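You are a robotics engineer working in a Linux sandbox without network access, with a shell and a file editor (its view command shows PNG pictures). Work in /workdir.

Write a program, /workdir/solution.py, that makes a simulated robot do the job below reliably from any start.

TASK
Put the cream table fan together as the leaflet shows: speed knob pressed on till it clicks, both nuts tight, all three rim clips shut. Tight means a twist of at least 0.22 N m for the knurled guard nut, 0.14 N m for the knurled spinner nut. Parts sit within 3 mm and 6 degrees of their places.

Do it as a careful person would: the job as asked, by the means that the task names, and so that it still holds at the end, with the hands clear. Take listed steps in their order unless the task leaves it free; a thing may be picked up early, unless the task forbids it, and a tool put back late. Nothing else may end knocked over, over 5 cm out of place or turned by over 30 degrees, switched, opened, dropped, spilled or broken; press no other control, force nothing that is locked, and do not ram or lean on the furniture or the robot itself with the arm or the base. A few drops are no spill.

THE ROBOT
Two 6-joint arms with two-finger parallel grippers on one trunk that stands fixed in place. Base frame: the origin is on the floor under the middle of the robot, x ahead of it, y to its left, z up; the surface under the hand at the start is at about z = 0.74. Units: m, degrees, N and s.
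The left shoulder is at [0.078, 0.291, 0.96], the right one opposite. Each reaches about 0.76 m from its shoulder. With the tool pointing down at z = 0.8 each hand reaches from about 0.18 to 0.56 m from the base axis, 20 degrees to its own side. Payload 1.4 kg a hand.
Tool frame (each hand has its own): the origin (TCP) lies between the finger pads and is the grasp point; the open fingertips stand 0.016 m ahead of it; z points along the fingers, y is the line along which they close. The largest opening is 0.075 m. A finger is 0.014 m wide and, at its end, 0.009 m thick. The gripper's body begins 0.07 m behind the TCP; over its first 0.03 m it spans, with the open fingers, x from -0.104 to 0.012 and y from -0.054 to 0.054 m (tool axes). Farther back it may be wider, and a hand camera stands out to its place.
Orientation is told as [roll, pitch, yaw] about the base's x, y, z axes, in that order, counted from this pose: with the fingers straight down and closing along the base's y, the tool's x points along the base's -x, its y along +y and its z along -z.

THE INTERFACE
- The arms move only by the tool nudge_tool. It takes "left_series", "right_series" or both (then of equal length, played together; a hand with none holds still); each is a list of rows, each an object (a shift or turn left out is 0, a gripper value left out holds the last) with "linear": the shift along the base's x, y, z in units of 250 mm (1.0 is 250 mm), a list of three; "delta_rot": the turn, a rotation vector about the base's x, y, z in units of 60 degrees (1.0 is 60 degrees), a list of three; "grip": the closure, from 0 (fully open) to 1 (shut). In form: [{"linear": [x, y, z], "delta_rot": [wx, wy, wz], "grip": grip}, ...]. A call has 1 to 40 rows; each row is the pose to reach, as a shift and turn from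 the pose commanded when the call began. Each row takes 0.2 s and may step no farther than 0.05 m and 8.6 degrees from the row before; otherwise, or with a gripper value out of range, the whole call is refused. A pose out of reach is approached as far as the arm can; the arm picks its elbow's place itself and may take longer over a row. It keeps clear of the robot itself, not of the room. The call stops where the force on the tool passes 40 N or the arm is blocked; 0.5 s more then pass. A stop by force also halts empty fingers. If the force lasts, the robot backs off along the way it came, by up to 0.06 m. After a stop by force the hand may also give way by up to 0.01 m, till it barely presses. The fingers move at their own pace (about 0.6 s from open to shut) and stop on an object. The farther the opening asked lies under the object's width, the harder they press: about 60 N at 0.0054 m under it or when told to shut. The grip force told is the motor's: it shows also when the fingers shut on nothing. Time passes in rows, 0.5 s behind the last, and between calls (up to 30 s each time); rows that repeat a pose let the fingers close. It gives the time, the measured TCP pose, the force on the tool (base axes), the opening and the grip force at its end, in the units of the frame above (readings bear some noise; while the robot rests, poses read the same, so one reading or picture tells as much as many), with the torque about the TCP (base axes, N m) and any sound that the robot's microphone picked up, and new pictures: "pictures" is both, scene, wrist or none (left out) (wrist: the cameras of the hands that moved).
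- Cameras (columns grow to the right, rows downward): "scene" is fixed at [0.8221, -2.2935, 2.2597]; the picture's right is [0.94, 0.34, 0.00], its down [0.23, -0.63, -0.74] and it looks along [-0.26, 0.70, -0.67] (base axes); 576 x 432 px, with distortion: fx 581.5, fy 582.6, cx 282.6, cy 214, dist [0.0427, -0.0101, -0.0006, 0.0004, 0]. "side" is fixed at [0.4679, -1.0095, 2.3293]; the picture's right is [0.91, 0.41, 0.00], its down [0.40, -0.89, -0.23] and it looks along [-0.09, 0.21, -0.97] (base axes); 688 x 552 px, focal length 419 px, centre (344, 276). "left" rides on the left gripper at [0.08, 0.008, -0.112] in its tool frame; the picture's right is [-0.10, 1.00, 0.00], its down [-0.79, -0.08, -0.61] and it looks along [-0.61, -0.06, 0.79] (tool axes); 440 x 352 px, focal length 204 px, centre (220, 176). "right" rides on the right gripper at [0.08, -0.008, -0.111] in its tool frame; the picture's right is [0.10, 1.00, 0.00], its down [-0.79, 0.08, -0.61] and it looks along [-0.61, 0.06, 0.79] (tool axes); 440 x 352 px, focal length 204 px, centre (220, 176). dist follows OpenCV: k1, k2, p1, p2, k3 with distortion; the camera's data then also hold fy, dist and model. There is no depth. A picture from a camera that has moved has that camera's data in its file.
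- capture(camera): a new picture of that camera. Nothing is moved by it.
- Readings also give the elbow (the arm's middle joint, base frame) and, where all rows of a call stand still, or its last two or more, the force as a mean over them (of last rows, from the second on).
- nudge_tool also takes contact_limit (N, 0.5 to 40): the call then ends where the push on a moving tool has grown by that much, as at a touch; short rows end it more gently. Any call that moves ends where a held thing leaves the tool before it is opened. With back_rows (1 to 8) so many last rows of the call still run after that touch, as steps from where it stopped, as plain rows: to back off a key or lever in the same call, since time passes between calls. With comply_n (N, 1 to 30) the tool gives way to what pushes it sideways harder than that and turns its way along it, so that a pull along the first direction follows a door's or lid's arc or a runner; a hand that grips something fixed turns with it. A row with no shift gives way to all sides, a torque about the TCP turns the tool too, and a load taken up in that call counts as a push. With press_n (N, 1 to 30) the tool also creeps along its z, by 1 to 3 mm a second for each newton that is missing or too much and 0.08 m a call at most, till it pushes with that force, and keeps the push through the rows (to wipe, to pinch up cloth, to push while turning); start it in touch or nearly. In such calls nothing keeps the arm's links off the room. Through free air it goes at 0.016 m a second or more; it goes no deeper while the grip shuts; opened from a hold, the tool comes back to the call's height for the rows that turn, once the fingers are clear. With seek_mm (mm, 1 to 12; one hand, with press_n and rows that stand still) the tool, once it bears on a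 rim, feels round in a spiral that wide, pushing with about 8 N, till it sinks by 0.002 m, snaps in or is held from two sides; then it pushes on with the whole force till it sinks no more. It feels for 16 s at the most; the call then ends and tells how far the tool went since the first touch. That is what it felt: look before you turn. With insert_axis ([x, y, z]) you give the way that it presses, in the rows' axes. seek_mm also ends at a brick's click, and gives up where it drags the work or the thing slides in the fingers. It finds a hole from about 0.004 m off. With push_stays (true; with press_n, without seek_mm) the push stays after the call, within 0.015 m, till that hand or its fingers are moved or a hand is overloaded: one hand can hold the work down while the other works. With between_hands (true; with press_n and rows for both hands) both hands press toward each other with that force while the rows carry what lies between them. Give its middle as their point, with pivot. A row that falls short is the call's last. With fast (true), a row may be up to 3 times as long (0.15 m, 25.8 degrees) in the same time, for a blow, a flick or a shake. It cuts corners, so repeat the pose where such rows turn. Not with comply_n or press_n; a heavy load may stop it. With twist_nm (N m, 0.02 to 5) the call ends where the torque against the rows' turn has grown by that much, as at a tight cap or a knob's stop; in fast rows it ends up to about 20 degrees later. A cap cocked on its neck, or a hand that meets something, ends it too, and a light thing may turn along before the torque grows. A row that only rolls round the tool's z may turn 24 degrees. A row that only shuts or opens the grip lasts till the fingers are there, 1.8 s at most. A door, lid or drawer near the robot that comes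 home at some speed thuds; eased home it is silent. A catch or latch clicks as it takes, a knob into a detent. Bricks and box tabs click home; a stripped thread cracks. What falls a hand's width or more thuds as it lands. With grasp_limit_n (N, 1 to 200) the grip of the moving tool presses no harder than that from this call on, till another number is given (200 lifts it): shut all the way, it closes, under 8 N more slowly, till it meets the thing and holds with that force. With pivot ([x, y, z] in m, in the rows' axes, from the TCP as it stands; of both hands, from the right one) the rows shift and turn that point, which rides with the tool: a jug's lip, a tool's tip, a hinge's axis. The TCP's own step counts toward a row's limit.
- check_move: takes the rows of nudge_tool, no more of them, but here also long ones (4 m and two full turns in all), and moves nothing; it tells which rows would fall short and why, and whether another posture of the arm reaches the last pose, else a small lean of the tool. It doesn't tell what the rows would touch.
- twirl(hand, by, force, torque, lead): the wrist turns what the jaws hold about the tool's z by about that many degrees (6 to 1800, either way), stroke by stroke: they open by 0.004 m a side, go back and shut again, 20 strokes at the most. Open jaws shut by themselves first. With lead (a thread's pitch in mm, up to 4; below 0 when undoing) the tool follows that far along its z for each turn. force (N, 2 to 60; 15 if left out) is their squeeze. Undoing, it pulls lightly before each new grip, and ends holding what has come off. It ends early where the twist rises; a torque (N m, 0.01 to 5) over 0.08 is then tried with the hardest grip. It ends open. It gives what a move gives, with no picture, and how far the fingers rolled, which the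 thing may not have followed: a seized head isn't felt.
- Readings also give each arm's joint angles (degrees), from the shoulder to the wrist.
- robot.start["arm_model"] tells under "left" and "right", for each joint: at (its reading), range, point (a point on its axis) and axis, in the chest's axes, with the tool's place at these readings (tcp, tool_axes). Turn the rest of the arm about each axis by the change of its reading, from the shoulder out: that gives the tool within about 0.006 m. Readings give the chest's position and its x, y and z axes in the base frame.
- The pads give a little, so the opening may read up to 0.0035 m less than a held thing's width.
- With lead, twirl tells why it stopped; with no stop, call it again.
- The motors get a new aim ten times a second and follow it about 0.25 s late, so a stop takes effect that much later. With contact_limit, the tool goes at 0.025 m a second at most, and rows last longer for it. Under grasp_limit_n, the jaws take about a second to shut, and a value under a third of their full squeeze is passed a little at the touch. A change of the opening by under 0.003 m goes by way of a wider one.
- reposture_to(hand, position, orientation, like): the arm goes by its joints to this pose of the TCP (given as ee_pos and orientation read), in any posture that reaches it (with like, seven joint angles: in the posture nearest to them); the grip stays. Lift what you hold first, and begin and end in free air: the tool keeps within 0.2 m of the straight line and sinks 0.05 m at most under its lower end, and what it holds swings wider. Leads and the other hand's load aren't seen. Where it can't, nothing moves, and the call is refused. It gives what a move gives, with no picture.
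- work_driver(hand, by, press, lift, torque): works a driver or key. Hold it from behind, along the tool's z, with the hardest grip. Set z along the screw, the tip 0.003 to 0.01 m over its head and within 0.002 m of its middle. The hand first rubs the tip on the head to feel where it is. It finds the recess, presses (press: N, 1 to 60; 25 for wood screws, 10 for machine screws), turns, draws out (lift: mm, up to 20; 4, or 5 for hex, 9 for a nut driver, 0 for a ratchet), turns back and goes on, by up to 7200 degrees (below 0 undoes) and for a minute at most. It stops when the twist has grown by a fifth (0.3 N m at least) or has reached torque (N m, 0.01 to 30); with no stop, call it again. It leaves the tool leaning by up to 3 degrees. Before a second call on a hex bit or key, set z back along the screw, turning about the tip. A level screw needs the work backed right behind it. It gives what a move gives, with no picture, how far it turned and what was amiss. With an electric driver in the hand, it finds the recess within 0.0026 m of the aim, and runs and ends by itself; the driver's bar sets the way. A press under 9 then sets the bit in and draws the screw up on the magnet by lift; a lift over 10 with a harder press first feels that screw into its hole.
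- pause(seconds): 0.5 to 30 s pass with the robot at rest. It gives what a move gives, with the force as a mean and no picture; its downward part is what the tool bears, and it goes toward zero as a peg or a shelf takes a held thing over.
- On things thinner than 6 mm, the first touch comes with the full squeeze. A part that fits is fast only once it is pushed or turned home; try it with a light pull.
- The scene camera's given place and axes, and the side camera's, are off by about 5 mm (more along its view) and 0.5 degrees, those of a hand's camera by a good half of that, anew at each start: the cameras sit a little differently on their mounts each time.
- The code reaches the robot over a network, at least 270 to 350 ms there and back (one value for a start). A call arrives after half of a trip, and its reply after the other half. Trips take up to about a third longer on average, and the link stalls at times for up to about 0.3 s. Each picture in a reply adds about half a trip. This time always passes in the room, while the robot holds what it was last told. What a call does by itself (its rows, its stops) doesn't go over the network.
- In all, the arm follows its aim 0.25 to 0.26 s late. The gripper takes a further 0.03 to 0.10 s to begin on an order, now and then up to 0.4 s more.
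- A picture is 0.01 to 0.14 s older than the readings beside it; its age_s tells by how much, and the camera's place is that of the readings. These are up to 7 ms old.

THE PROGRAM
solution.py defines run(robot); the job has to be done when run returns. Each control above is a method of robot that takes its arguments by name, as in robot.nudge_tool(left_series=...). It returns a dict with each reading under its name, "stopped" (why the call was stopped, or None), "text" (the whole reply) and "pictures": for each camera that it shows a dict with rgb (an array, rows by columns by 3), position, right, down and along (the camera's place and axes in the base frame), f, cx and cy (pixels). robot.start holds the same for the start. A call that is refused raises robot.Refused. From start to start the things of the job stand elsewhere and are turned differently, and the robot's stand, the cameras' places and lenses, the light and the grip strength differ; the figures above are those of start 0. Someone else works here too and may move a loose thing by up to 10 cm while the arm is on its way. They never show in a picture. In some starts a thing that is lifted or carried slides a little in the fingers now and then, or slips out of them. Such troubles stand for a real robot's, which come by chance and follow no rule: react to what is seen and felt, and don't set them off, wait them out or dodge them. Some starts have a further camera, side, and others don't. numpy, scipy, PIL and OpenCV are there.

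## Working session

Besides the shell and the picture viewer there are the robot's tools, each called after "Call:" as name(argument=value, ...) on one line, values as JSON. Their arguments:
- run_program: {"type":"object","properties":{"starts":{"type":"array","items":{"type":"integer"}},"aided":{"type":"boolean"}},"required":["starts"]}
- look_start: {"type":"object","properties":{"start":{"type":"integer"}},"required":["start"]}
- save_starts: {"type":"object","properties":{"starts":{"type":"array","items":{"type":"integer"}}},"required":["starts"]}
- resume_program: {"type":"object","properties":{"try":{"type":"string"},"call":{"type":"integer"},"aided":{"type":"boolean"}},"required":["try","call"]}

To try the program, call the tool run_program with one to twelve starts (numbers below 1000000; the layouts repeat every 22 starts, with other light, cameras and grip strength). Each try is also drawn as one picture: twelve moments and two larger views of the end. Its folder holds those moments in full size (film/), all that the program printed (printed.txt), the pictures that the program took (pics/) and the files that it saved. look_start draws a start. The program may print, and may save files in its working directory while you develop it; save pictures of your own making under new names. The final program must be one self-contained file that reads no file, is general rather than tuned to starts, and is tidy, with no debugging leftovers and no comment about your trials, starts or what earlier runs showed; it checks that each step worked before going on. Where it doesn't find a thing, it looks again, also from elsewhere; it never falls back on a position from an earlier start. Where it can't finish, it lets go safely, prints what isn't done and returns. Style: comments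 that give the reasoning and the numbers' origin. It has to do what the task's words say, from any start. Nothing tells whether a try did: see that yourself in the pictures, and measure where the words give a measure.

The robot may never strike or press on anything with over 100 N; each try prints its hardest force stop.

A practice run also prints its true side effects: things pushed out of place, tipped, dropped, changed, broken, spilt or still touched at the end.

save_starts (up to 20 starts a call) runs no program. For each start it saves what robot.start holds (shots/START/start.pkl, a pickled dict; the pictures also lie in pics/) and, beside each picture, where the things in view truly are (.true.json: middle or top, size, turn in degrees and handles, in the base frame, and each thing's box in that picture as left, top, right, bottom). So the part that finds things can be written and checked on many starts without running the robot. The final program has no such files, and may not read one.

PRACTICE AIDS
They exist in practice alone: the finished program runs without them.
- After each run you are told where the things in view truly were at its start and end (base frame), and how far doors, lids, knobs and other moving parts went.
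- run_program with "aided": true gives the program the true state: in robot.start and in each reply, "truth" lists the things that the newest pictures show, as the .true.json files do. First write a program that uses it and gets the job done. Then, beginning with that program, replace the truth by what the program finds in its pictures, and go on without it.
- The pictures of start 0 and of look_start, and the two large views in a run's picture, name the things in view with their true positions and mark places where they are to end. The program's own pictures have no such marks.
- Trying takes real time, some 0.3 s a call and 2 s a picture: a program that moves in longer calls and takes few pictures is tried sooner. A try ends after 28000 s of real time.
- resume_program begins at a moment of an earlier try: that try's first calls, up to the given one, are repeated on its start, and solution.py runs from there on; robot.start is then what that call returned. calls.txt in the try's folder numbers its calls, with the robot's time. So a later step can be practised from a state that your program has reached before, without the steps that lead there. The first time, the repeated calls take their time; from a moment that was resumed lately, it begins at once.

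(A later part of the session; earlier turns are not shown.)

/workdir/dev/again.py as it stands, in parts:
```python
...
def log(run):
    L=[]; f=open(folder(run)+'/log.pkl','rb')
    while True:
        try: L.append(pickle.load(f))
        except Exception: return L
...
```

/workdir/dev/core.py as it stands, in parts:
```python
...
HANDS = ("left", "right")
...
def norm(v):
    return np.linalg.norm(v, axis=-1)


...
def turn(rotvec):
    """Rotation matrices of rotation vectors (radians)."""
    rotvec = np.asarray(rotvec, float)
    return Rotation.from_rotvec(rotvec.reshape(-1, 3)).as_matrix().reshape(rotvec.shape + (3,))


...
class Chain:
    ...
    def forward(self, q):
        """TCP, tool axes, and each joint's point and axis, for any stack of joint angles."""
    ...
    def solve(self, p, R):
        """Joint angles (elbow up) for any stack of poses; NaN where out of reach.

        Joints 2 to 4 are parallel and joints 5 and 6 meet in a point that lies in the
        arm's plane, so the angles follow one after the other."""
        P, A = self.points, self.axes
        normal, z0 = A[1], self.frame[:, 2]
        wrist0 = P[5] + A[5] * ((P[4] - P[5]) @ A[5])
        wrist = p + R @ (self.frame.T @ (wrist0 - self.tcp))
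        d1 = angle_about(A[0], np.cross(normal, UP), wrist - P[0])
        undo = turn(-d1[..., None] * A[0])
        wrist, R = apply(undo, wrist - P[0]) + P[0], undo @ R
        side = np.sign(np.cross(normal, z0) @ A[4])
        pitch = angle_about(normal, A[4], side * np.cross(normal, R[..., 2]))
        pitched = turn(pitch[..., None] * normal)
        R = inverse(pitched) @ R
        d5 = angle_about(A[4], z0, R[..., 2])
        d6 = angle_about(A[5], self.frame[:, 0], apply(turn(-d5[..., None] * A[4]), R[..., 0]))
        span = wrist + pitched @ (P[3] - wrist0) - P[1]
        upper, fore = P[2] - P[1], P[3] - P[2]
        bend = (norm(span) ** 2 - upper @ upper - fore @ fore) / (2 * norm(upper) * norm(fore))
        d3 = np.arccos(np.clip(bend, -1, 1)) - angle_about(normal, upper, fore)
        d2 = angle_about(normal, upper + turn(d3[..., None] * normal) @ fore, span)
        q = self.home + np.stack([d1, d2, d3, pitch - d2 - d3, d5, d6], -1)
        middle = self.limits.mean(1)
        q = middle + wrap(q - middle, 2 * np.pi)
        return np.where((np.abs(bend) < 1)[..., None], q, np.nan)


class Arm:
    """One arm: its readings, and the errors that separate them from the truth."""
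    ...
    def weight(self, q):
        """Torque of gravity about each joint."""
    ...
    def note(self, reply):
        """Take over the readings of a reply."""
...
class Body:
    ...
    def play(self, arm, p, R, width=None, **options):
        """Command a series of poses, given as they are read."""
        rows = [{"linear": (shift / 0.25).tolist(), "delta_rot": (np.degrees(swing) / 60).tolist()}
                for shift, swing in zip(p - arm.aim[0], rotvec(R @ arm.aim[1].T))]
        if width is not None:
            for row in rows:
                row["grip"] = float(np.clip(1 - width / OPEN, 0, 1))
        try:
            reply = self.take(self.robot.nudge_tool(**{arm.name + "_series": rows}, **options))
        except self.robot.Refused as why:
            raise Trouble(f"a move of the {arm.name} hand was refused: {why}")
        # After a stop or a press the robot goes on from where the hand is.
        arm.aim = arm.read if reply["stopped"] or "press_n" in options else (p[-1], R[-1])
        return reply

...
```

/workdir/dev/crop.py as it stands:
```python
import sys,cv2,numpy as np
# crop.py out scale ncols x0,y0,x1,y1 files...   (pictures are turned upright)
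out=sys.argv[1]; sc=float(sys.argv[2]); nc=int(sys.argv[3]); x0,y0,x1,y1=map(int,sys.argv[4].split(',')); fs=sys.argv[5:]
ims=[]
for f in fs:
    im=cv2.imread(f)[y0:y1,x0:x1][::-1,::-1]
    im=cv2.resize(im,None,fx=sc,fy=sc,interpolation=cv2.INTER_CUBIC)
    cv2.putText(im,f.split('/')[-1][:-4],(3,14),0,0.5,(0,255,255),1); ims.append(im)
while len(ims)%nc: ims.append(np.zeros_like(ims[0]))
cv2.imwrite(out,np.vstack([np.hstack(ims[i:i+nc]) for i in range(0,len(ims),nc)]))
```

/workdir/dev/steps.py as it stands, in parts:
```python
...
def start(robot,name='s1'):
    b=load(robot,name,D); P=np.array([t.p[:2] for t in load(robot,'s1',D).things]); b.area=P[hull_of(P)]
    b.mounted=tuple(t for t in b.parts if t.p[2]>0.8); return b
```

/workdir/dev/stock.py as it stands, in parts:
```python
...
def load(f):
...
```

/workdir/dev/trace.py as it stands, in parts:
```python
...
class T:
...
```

View /workdir/pics/a.png

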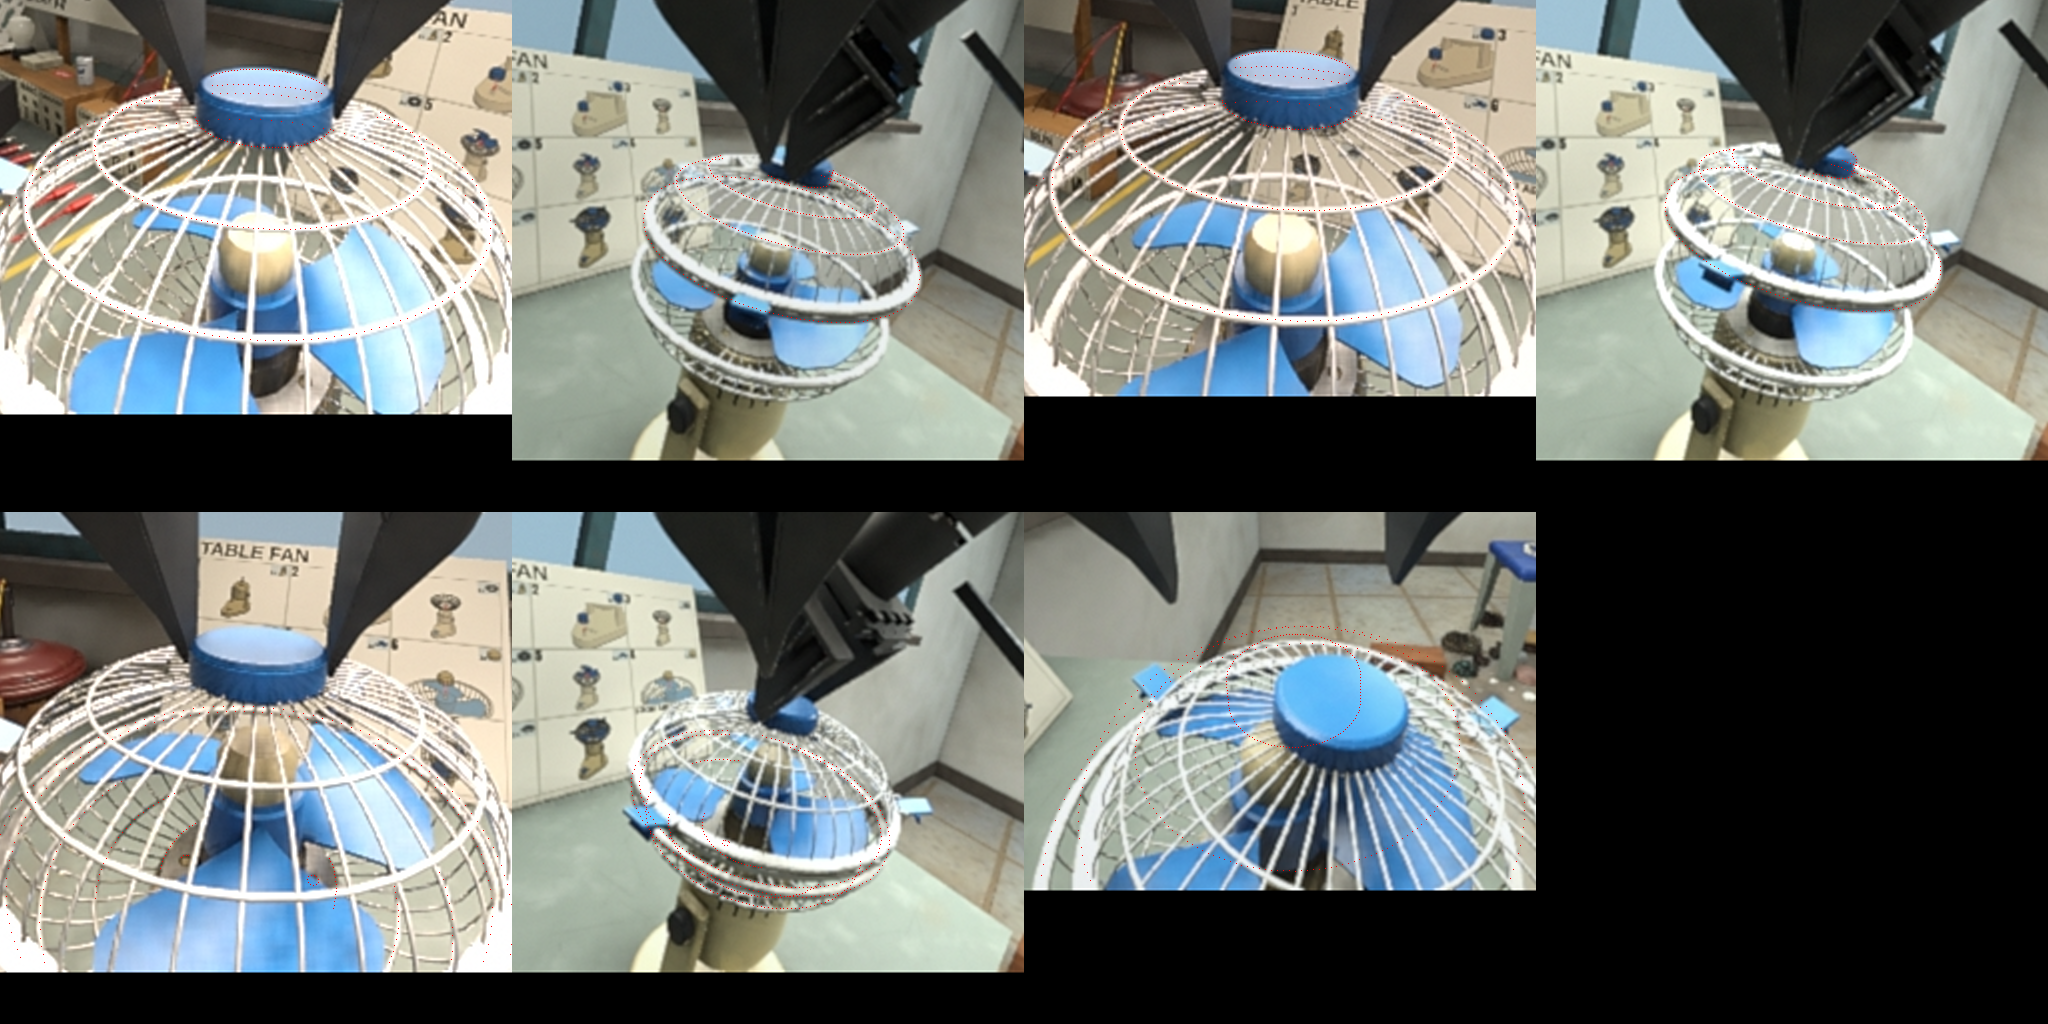

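```bash
cd /workdir && python3 - <<'EOF'
import sys; sys.path.insert(0,'/workdir/dev')
from again import *
import glob
np.set_printoptions(suppress=True,precision=4,linewidth=200)
for f in sorted(glob.glob('runs/00[89]*/log.pkl')+glob.glob('runs/01[01]*/log.pkl')):
    L=pickle.load(open(f,'rb')); T={}
    for n,kw,r in L:
        for x in r.get('truth') or []: T[x['name']]=x
        if r.get('heard'): print(f,r['heard'],{k:v for k,v in kw.items() if 'series' not in k})
    print(f,T.get('speed knob'),T['cream table fan']['yaw'])
for run,ks in (('027_start1',(183,184,185,186,187,188,189,249,250)),('027_start0',(83,84,123,124,125,126))):
    L=log(run)
    for k in ks:
        n,kw,r=L[k]
        if n!='nudge_tool': continue
        h=[x for x in kw if 'series' in x][0][:-7]
        print(run,k,h,r['clock'],r[h+'_ee_pos'],r[h+'_orientation'],r[h+'_wrist_force'],r[h+'_torque'],r[h+'_grip_width'],r.get('heard'))
EOF
python3 dev/crop.py pics/a.png 3 2 520,40,600,130 start0/pics/000_side.png 2>&1 | tail -1; ls pics | head -30
```

```text
runs/008_start1/log.pkl {'name': 'speed knob', 'centre': [0.462, 0.11, 0.749], 'size': [0.027, 0.027, 0.018], 'yaw': 54.0, 'tilt': 0, 'foot_top_z': [0.74, 0.758]} -42.0
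runs/009_start1/log.pkl snap {'press_n': 15, 'seek_mm': 4, 'insert_axis': [0, 0, -1]}
runs/009_start1/log.pkl {'name': 'speed knob', 'centre': [0.383, -0.12, 0.773], 'size': [0.027, 0.027, 0.018], 'yaw': 47.0, 'tilt': 1, 'foot_top_z': [0.764, 0.782]} -42.0
runs/010_start1/log.pkl snap {}
runs/010_start1/log.pkl {'name': 'speed knob', 'centre': [0.383, -0.12, 0.773], 'size': [0.027, 0.027, 0.018], 'yaw': 42.0, 'tilt': 0, 'foot_top_z': [0.764, 0.782]} -42.0
runs/011_start1/log.pkl snap {}
runs/011_start1/log.pkl {'name': 'speed knob', 'centre': [0.383, -0.12, 0.773], 'size': [0.027, 0.027, 0.018], 'yaw': 42.0, 'tilt': 0, 'foot_top_z': [0.764, 0.782]} -42.0
027_start1 183 right 446.0 [0.379, -0.1204, 0.7998] [0.1, -36.7, 66.0] [-1.0, -0.1, -0.1] [0.01, -0.01, 0.0] 0.0254 None
027_start1 184 right 463.8 [0.3796, -0.1204, 0.7959] [-4.1, -43.7, 69.0] [-0.9, -1.3, 11.7] [0.04, 0.1, 0.01] 0.0254 None
027_start1 185 right 465.6 [0.3759, -0.1236, 0.7953] [-3.8, -41.9, 69.2] [1.5, 1.5, 2.3] [0.07, -0.07, 0.01] 0.0254 None
027_start1 186 right 468.6 [0.3775, -0.1211, 0.7871] [-2.1, -43.3, 68.3] [-0.4, -1.8, 2.0] [0.01, 0.03, 0.03] 0.0253 None
027_start1 187 right 474.1 [0.3774, -0.121, 0.7861] [0.6, -44.4, 66.1] [0.1, 0.0, -0.1] [0.0, -0.02, 0.01] 0.0253 None
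027_start1 188 right 476.0 [0.3778, -0.1215, 0.7919] [0.3, -44.3, 66.2] [-0.4, -0.5, -0.1] [0.0, -0.04, -0.04] 0.0253 None
027_start1 189 right 478.0 [0.3769, -0.122, 0.7966] [0.5, -44.1, 66.1] [0.7, 0.6, -0.6] [0.02, 0.01, 0.02] 0.0253 None
027_start1 249 right 625.0 [0.3775, -0.121, 0.7998] [-0.3, -40.0, 76.2] [-0.8, -0.9, -0.6] [0.0, -0.01, 0.02] 0.0257 None
027_start1 250 right 633.7 [0.3789, -0.1212, 0.7864] [-0.3, -40.4, 75.0] [-1.5, 0.4, 0.6] [-0.03, -0.27, 0.01] 0.0257 snap
027_start0 83 right 178.6 [0.3758, -0.1323, 0.7947] [-0.3, -31.2, 38.4] [0.8, 0.4, -1.1] [0.0, -0.02, -0.01] 0.0257 None
027_start0 84 right 182.3 [0.3811, -0.1302, 0.7773] [-0.3, -33.0, 38.6] [0.5, 1.4, -3.6] [-0.19, -0.15, 0.02] 0.0257 snap
027_start0 124 left 264.5 [0.3715, -0.1426, 0.7971] [-10.3, -47.0, 23.4] [0.0, 0.8, 10.4] [0.09, -0.04, 0.01] 0.0259 None
027_start0 125 left 266.4 [0.3711, -0.1425, 0.7975] [-10.1, -46.6, 23.6] [0.3, -0.1, 8.0] [0.06, -0.03, 0.0] 0.0259 None
027_start0 126 left 283.6 [0.3705, -0.1422, 0.7965] [-10.9, -46.9, 24.0] [-3.0, 4.5, 9.5] [0.09, -0.02, -0.01] 0.0259 None
a.png
a_r.png
ar.png
b.png
c.png
m_left.png
m_right.png
side0.png
```

```bash
cd /workdir && export OMP_NUM_THREADS=1 && cat > /tmp/t6.py <<'EOF'
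import sys; sys.path.insert(0,'/workdir/dev')
from again import *
from core import *
np.set_printoptions(suppress=True,precision=3,linewidth=200)
D=[]
for run in ('027_start1','027_start0'):
    L=log(run); arms=[Arm(L[0][2],h) for h in HANDS]
    for a in arms: a.note(L[0][2]); a.aim=a.read
    for k,(n,kw,r) in enumerate(L[1:],1):
        if n!='nudge_tool': continue
        for a in arms:
            a.note(r); rows=kw.get(a.name+'_series')
            if not rows: continue
            if r['stopped'] or 'press_n' in kw: a.aim=a.read; continue
            a.aim=a.aim[0]+0.25*np.array(rows[-1]['linear']),turn(np.radians(60*np.array(rows[-1]['delta_rot'])))@a.aim[1]
            if 'out of reach' in r['text']: a.aim=a.read; continue
            qa=a.told.solve(*a.aim); p,R,P,A=a.told.forward(a.q)
            F,Tq=np.array(r[a.name+'_wrist_force']),np.array(r[a.name+'_torque'])
            tau=-(np.cross(A,p-P)@F+A@Tq)
            D.append(np.r_[qa-a.q,tau,k,a.weight(a.q)])
D=np.array(D); D=D[np.isfinite(D).all(1)]
for j in range(6):
    x,y=D[:,j],D[:,6+j]; w=np.ones(len(x)); A=np.c_[x,np.ones(len(x)),D[:,13+j]]
    for _ in range(10):
        c=np.linalg.lstsq(A*w[:,None],y*w,rcond=None)[0]; e=y-A@c; w=1/np.sqrt(1+(e/(2*np.median(abs(e))))**2)
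    print(j,'K,off,grav',c,'res',np.median(abs(e)).round(3),'dq deg pct',np.percentile(np.degrees(x),[1,10,25,50,75,90,99]),'tau',np.percentile(y,[1,10,90,99]))
import matplotlib; matplotlib.use('Agg'); import matplotlib.pyplot as plt
f,ax=plt.subplots(2,3,figsize=(13,7))
for j in range(6): ax.flat[j].plot(np.degrees(D[:,j]),D[:,6+j],'.',ms=3)
f.savefig('pics/a.png',dpi=80)
EOF
python3 /tmp/t6.py
```

```text
0 K,off,grav [10.187  0.001  0.   ] res 0.152 dq deg pct [-0.581 -0.28  -0.137  0.022  0.182  0.286  0.566] tau [-0.66  -0.321  0.322  0.712]
1 K,off,grav [-2.012 -0.014 -0.002] res 0.184 dq deg pct [-1.369 -0.743 -0.393 -0.051  0.265  0.558  1.295] tau [-0.899 -0.43   0.369  1.181]
2 K,off,grav [ 4.485  0.083 -0.024] res 0.287 dq deg pct [-3.562 -1.065 -0.436 -0.049  0.378  0.753  2.026] tau [-1.518 -0.593  0.508  1.346]
3 K,off,grav [-0.378 -0.023 -0.028] res 0.202 dq deg pct [-1.391 -0.728 -0.242  0.095  0.465  0.897  3.07 ] tau [-1.181 -0.423  0.336  1.014]
4 K,off,grav [-0.064 -0.004  0.081] res 0.07 dq deg pct [-1.227 -0.649 -0.352 -0.111  0.098  0.27   0.622] tau [-0.269 -0.126  0.126  0.233]
5 K,off,grav [    1.305     0.005 -8639.281] res 0.033 dq deg pct [-1.062 -0.705 -0.378 -0.089  0.158  0.373  0.997] tau [-0.187 -0.067  0.07   0.185]Traceback (most recent call last):
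  File "/tmp/t6.py", line 27, in <module>
    import matplotlib; matplotlib.use('Agg'); import matplotlib.pyplot as plt
    ^^^^^^^^^^^^^^^^^
ModuleNotFoundError: No module named 'matplotlib'
```

```bash
cd /workdir && export OMP_NUM_THREADS=1 && cat > /tmp/t6.py <<'EOF'
import sys; sys.path.insert(0,'/workdir/dev')
from again import *
from core import *
np.set_printoptions(suppress=True,precision=2,linewidth=200)
s0=pickle.load(open('shots/1/start.pkl','rb'))
for f in sorted(glob.glob('runs/0[012]*start1/log.pkl'))+['runs/027_start0/log.pkl']:
    run=f.split('/')[1]
    L=log(run)
    if len(L)==1 and isinstance(L[0],list): L=L[0]
    if len(L)<2 or 'clock' not in L[0][2]: continue
    arms=[Arm(L[0][2] if run[:3]=='027' else s0,h) for h in HANDS]; c=0
    for a in arms: a.note(L[0][2]); a.aim=a.read
    for k,(n,kw,r) in enumerate(L[1:],1):
        if n!='nudge_tool': continue
        for a in arms:
            a.note(r); rows=kw.get(a.name+'_series')
            if not rows: continue
            if r['stopped'] or 'press_n' in kw: a.aim=a.read; continue
            a.aim=a.aim[0]+0.25*np.array(rows[-1].get('linear',[0,0,0])),turn(np.radians(60*np.array(rows[-1].get('delta_rot',[0,0,0]))))@a.aim[1]
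            qa=a.told.solve(*a.aim); p,R,P,A=a.told.forward(a.q)
            F,Tq=np.array(r[a.name+'_wrist_force']),np.array(r[a.name+'_torque'])
            tau=-(np.cross(A,p-P)@F+A@Tq)
            if norm(F)>4.5 and c<5: c+=1; print(run[:3],k,'F',F,'d',((a.aim[0]-p)*1000).round(1),'dq',np.degrees(qa-a.q),'tau',tau)
EOF
python3 /tmp/t6.py
```

```text
Traceback (most recent call last):
  File "/tmp/t6.py", line 10, in <module>
    if len(L)<2 or 'clock' not in L[0][2]: continue
                                  ~~~~^^^
KeyError: 2
```

```bash
cd /workdir && export OMP_NUM_THREADS=1 && sed -i "s/if len(L)<2 or 'clock' not in L\[0\]\[2\]: continue/if len(L)<2 or not isinstance(L[0],tuple) or 'clock' not in L[0][2]: continue/" /tmp/t6.py && python3 /tmp/t6.py 2>&1 | tail -40
```

```text
016 14 F [-4.1  2.5 -2.2] d [-0.1 -1.9 -1.7] dq [ 0.19 -0.06  0.55 -0.71  0.03  0.12] tau [-0.29 -0.84 -1.42 -1.2   0.01 -0.17]
016 27 F [-4.  -2.8  3.6] d [ 5.  -2.8 -9.1] dq [ 0.03  1.55  0.01 -0.99  1.69 -0.2 ] tau [ 0.12  1.32  0.15 -0.23  0.28  0.04]
016 28 F [-4.1 -2.8  4.8] d [ 7.1 -2.7 -6.8] dq [ 0.23  1.32 -0.08 -1.31  2.41  0.25] tau [ 0.09  1.66  0.46 -0.14  0.38  0.01]
016 97 F [4.4 1.1 0.7] d [ 2.  -3.  -1.4] dq [-0.51 -0.42  1.06 -0.98 -0.21 -0.33] tau [ 0.67  0.41  1.22  1.02 -0.25  0.21]
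017 3 F [-4.5 -1.6 -1.8] d [ 1.9 -1.8 -2.6] dq [-0.13  0.55 -0.37  0.18  0.5  -0.09] tau [-0.54 -1.   -1.72 -1.21  0.16 -0.2 ]
017 13 F [-0.4 -3.2 -3.4] d [-11.5  -1.1  -1.3] dq [ 0.54 -0.07 -0.05  2.48 -0.25  0.55] tau [ 1.07 -1.51 -1.5  -0.6  -0.31  0.14]
017 28 F [4.  1.6 1.6] d [ 1.1 -2.9 -1.6] dq [-0.25  0.07  0.21 -0.07  0.34 -0.02] tau [ 0.42  0.87  1.53  1.07 -0.1   0.14]
017 52 F [4.3 2.5 1.5] d [-1.2 -1.8 -2.5] dq [ 0.16  0.4  -0.24  0.64  0.91  0.58] tau [0.08 0.78 1.65 1.18 0.03 0.13]
017 62 F [-1.2 -2.5 -3.9] d [-7.3 -1.7  0. ] dq [ 0.37  0.11 -0.51  2.21  0.16  0.32] tau [ 0.56 -1.71 -1.67 -0.64 -0.13  0.15]
019 8 F [-6.6 -1.3 -2.6] d [ 17.9 -12.4  -4.1] dq [-1.21 -0.89  2.74 -4.66  3.24 -0.99] tau [-1.18 -1.38 -2.31 -1.56  0.43 -0.29]
019 13 F [-4.5  0.3  0.4] d [ 32.3 -11.6  -0.7] dq [-1.37 -0.37  1.92 -7.    5.11 -1.25] tau [-1.28  0.04 -0.8  -0.83  0.52 -0.19]
019 14 F [-5.3  1.6  0. ] d [ 32.3 -11.6  -0.7] dq [-1.37 -0.37  1.92 -7.    5.11 -1.25] tau [-2.01 -0.16 -0.93 -0.86  0.76 -0.23]
019 25 F [6.2 1.3 0. ] d [-22.9  -9.8  -8.9] dq [ 0.31  0.01  0.83  4.94 -0.73 -0.03] tau [ 1.14  0.28  1.58  1.46 -0.39  0.  ]
019 28 F [ 4.4  1.  -0.1] d [-33.  -13.2 -13.4] dq [ 0.49  0.27  1.18  6.91 -1.31 -0.1 ] tau [ 0.73  0.17  1.11  1.05 -0.24 -0.  ]
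020 24 F [3.5 3.1 2.6] d [-0.8 -1.2 -2. ] dq [ 0.    0.37 -0.25  0.57  0.26  0.33] tau [-0.34  1.24  1.83  1.12  0.16 -0.13]
020 27 F [-4.2 -3.1 -1.5] d [ 1.4 -2.1 -2.3] dq [-0.23  0.29  0.02 -0.06  0.26 -0.01] tau [ 0.15 -0.84 -1.71 -1.28 -0.06 -0.21]
020 81 F [4.4 1.8 1. ] d [-1.9  1.4 -3.3] dq [ 0.39  0.16  0.43 -0.31  0.35  0.02] tau [ 0.47  0.64  1.47  1.17 -0.15  0.14]
020 85 F [-3.7 -4.1  0. ] d [-1.9 -0.1 -2.3] dq [0.16 0.15 0.21 0.19 0.17 0.27] tau [ 0.56  0.09 -1.05 -1.   -0.07  0.17]
020 101 F [-4.4 -1.5 -0.6] d [ 0.2 -0.5 -1.5] dq [-0.14  0.1   0.17 -0.19 -0.17  0.18] tau [-0.52 -0.43 -1.3  -1.1   0.17 -0.21]
021 13 F [-5.9 -2.3  0.5] d [-1.6  1.8  4.3] dq [ 0.06 -0.81  0.84 -0.04 -1.18 -2.69] tau [-0.39 -0.73 -1.33 -1.08  0.34 -0.14]
022 1 F [-2.3 -4.9  0.4] d [-1.1 -1.2 -2.1] dq [ 0.09 -0.96  2.4  -1.42  0.26  0.23] tau [ 0.09 -0.48 -1.01 -1.09 -0.1   0.1 ]
022 23 F [-2.6 -3.4 -1.5] d [0.9 1.1 0.9] dq [ 0.1   0.3  -0.6   0.28  0.24  0.21] tau [ 0.66 -0.47 -1.3  -0.97 -0.2   0.1 ]
023 4 F [-1.7 -6.   1.3] d [-0.4 -0.6 -2.8] dq [ 0.02  0.04  0.51 -0.46  0.11  0.17] tau [ 0.75 -0.35 -1.13 -1.2  -0.25  0.09]
023 13 F [-3.8 -1.3 -2.5] d [ 2.8 -1.3  3.5] dq [-0.49 -0.26 -0.08 -0.42 -0.53 -0.04] tau [-0.48 -0.86 -1.52 -1.04  0.06 -0.11]
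023 33 F [ 0.  -0.3  4.5] d [  3.9  -0.8 -11.3] dq [-0.17  1.19  0.63 -1.29  0.36 -0.38] tau [ 0.09  1.82  1.28  0.14  0.21 -0.06]
023 34 F [-1.1 -1.8  6.6] d [  4.2  -0.8 -17.7] dq [-0.11  1.76  1.08 -1.85  0.55 -0.53] tau [ 0.47  2.76  1.59 -0.06  0.1  -0.13]
023 38 F [-3.3 -2.   4.7] d [  2.    0.7 -17.3] dq [-0.22  1.89  0.69 -1.14 -0.27  0.59] tau [-0.09  2.24  0.79 -0.39 -0.17  0.04]
024 17 F [4.4 3.  1. ] d [1.4 1.  6.8] dq [ 0.04 -0.72 -0.12 -0.45  0.14  0.12] tau [-0.03  0.23  1.4   1.32  0.02  0.04]
025 32 F [-5.1 -0.7 -0.7] d [ 2.1 -2.  -0.4] dq [ 0.13  0.85 -1.29  0.04 -0.21  0.38] tau [-1.57 -0.2  -0.82 -0.68  0.34 -0.1 ]
025 36 F [ 5.3  0.9 -0.6] d [ 2.3 -0.6  2.3] dq [ 0.03  0.58 -1.69  1.07  0.11 -0.32] tau [ 1.73 -0.31  0.62  0.67 -0.55  0.17]
027 142 F [-3.   6.2 -0.8] d [ 2.   0.7 -1.7] dq [-0.12  0.31 -0.11 -0.19  0.36  0.05] tau [ 0.82 -1.11 -1.79 -1.56 -0.1   0.28]
027 146 F [ 4.2 -3.3  0.6] d [ 1.5 -0.   3.4] dq [-0.16 -0.35 -0.11 -0.17 -0.14  0.22] tau [-0.05  0.47  1.19  1.27  0.02  0.14]
027 150 F [-4.4 -2.6 -1.4] d [-0.3  1.5 -0.7] dq [-0.02  0.17 -0.07  0.02 -0.54 -0.2 ] tau [ 0.31 -0.74 -1.52 -1.22 -0.18 -0.23]
027 229 F [ 5.1  4.5 -1.2] d [ 0.5 -1.3  2.5] dq [-0.34  0.31 -1.09  1.17 -0.79  0.12] tau [ 0.8   0.59  1.39  1.39 -0.35  0.25]
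027 234 F [ 4.3  4.4 -0.4] d [-1.9  1.3  2.7] dq [ 0.03  0.69 -1.89  1.44 -0.64  0.42] tau [ 0.67  0.55  1.25  1.29 -0.23  0.2 ]
027 57 F [-3.6 -5.7  0.2] d [-1.3  1.  -4.4] dq [ 0.06  0.55 -0.13 -0.25 -0.38 -0.08] tau [ 0.31 -0.89 -1.57 -1.5  -0.04 -0.03]
027 104 F [ 2.4 -4.8 -0.8] d [-0.3  0.8  4.2] dq [ 0.   -0.48 -0.03  0.56  0.05  0.17] tau [-0.46  0.35  1.2   1.22  0.17 -0.25]
027 125 F [ 0.3 -0.1  8. ] d [0.5 0.1 9.6] dq [ 0.04 -1.18  0.19  0.43  0.29 -0.58] tau [ 0.1   4.11  2.35  0.44 -0.75 -0.01]
027 127 F [-0.5  0.4  7.5] d [1.7 1.  9.2] dq [-0.11 -1.32  0.6  -0.11  0.31 -0.96] tau [-0.08  3.74  1.99  0.27 -0.71 -0.  ]
027 129 F [-0.2  2.   5.9] d [1.1 0.5 9.7] dq [ 0.16 -1.26  0.6  -0.23  0.99 -1.22] tau [ 0.51  2.72  1.15 -0.08 -0.68  0.07]
```

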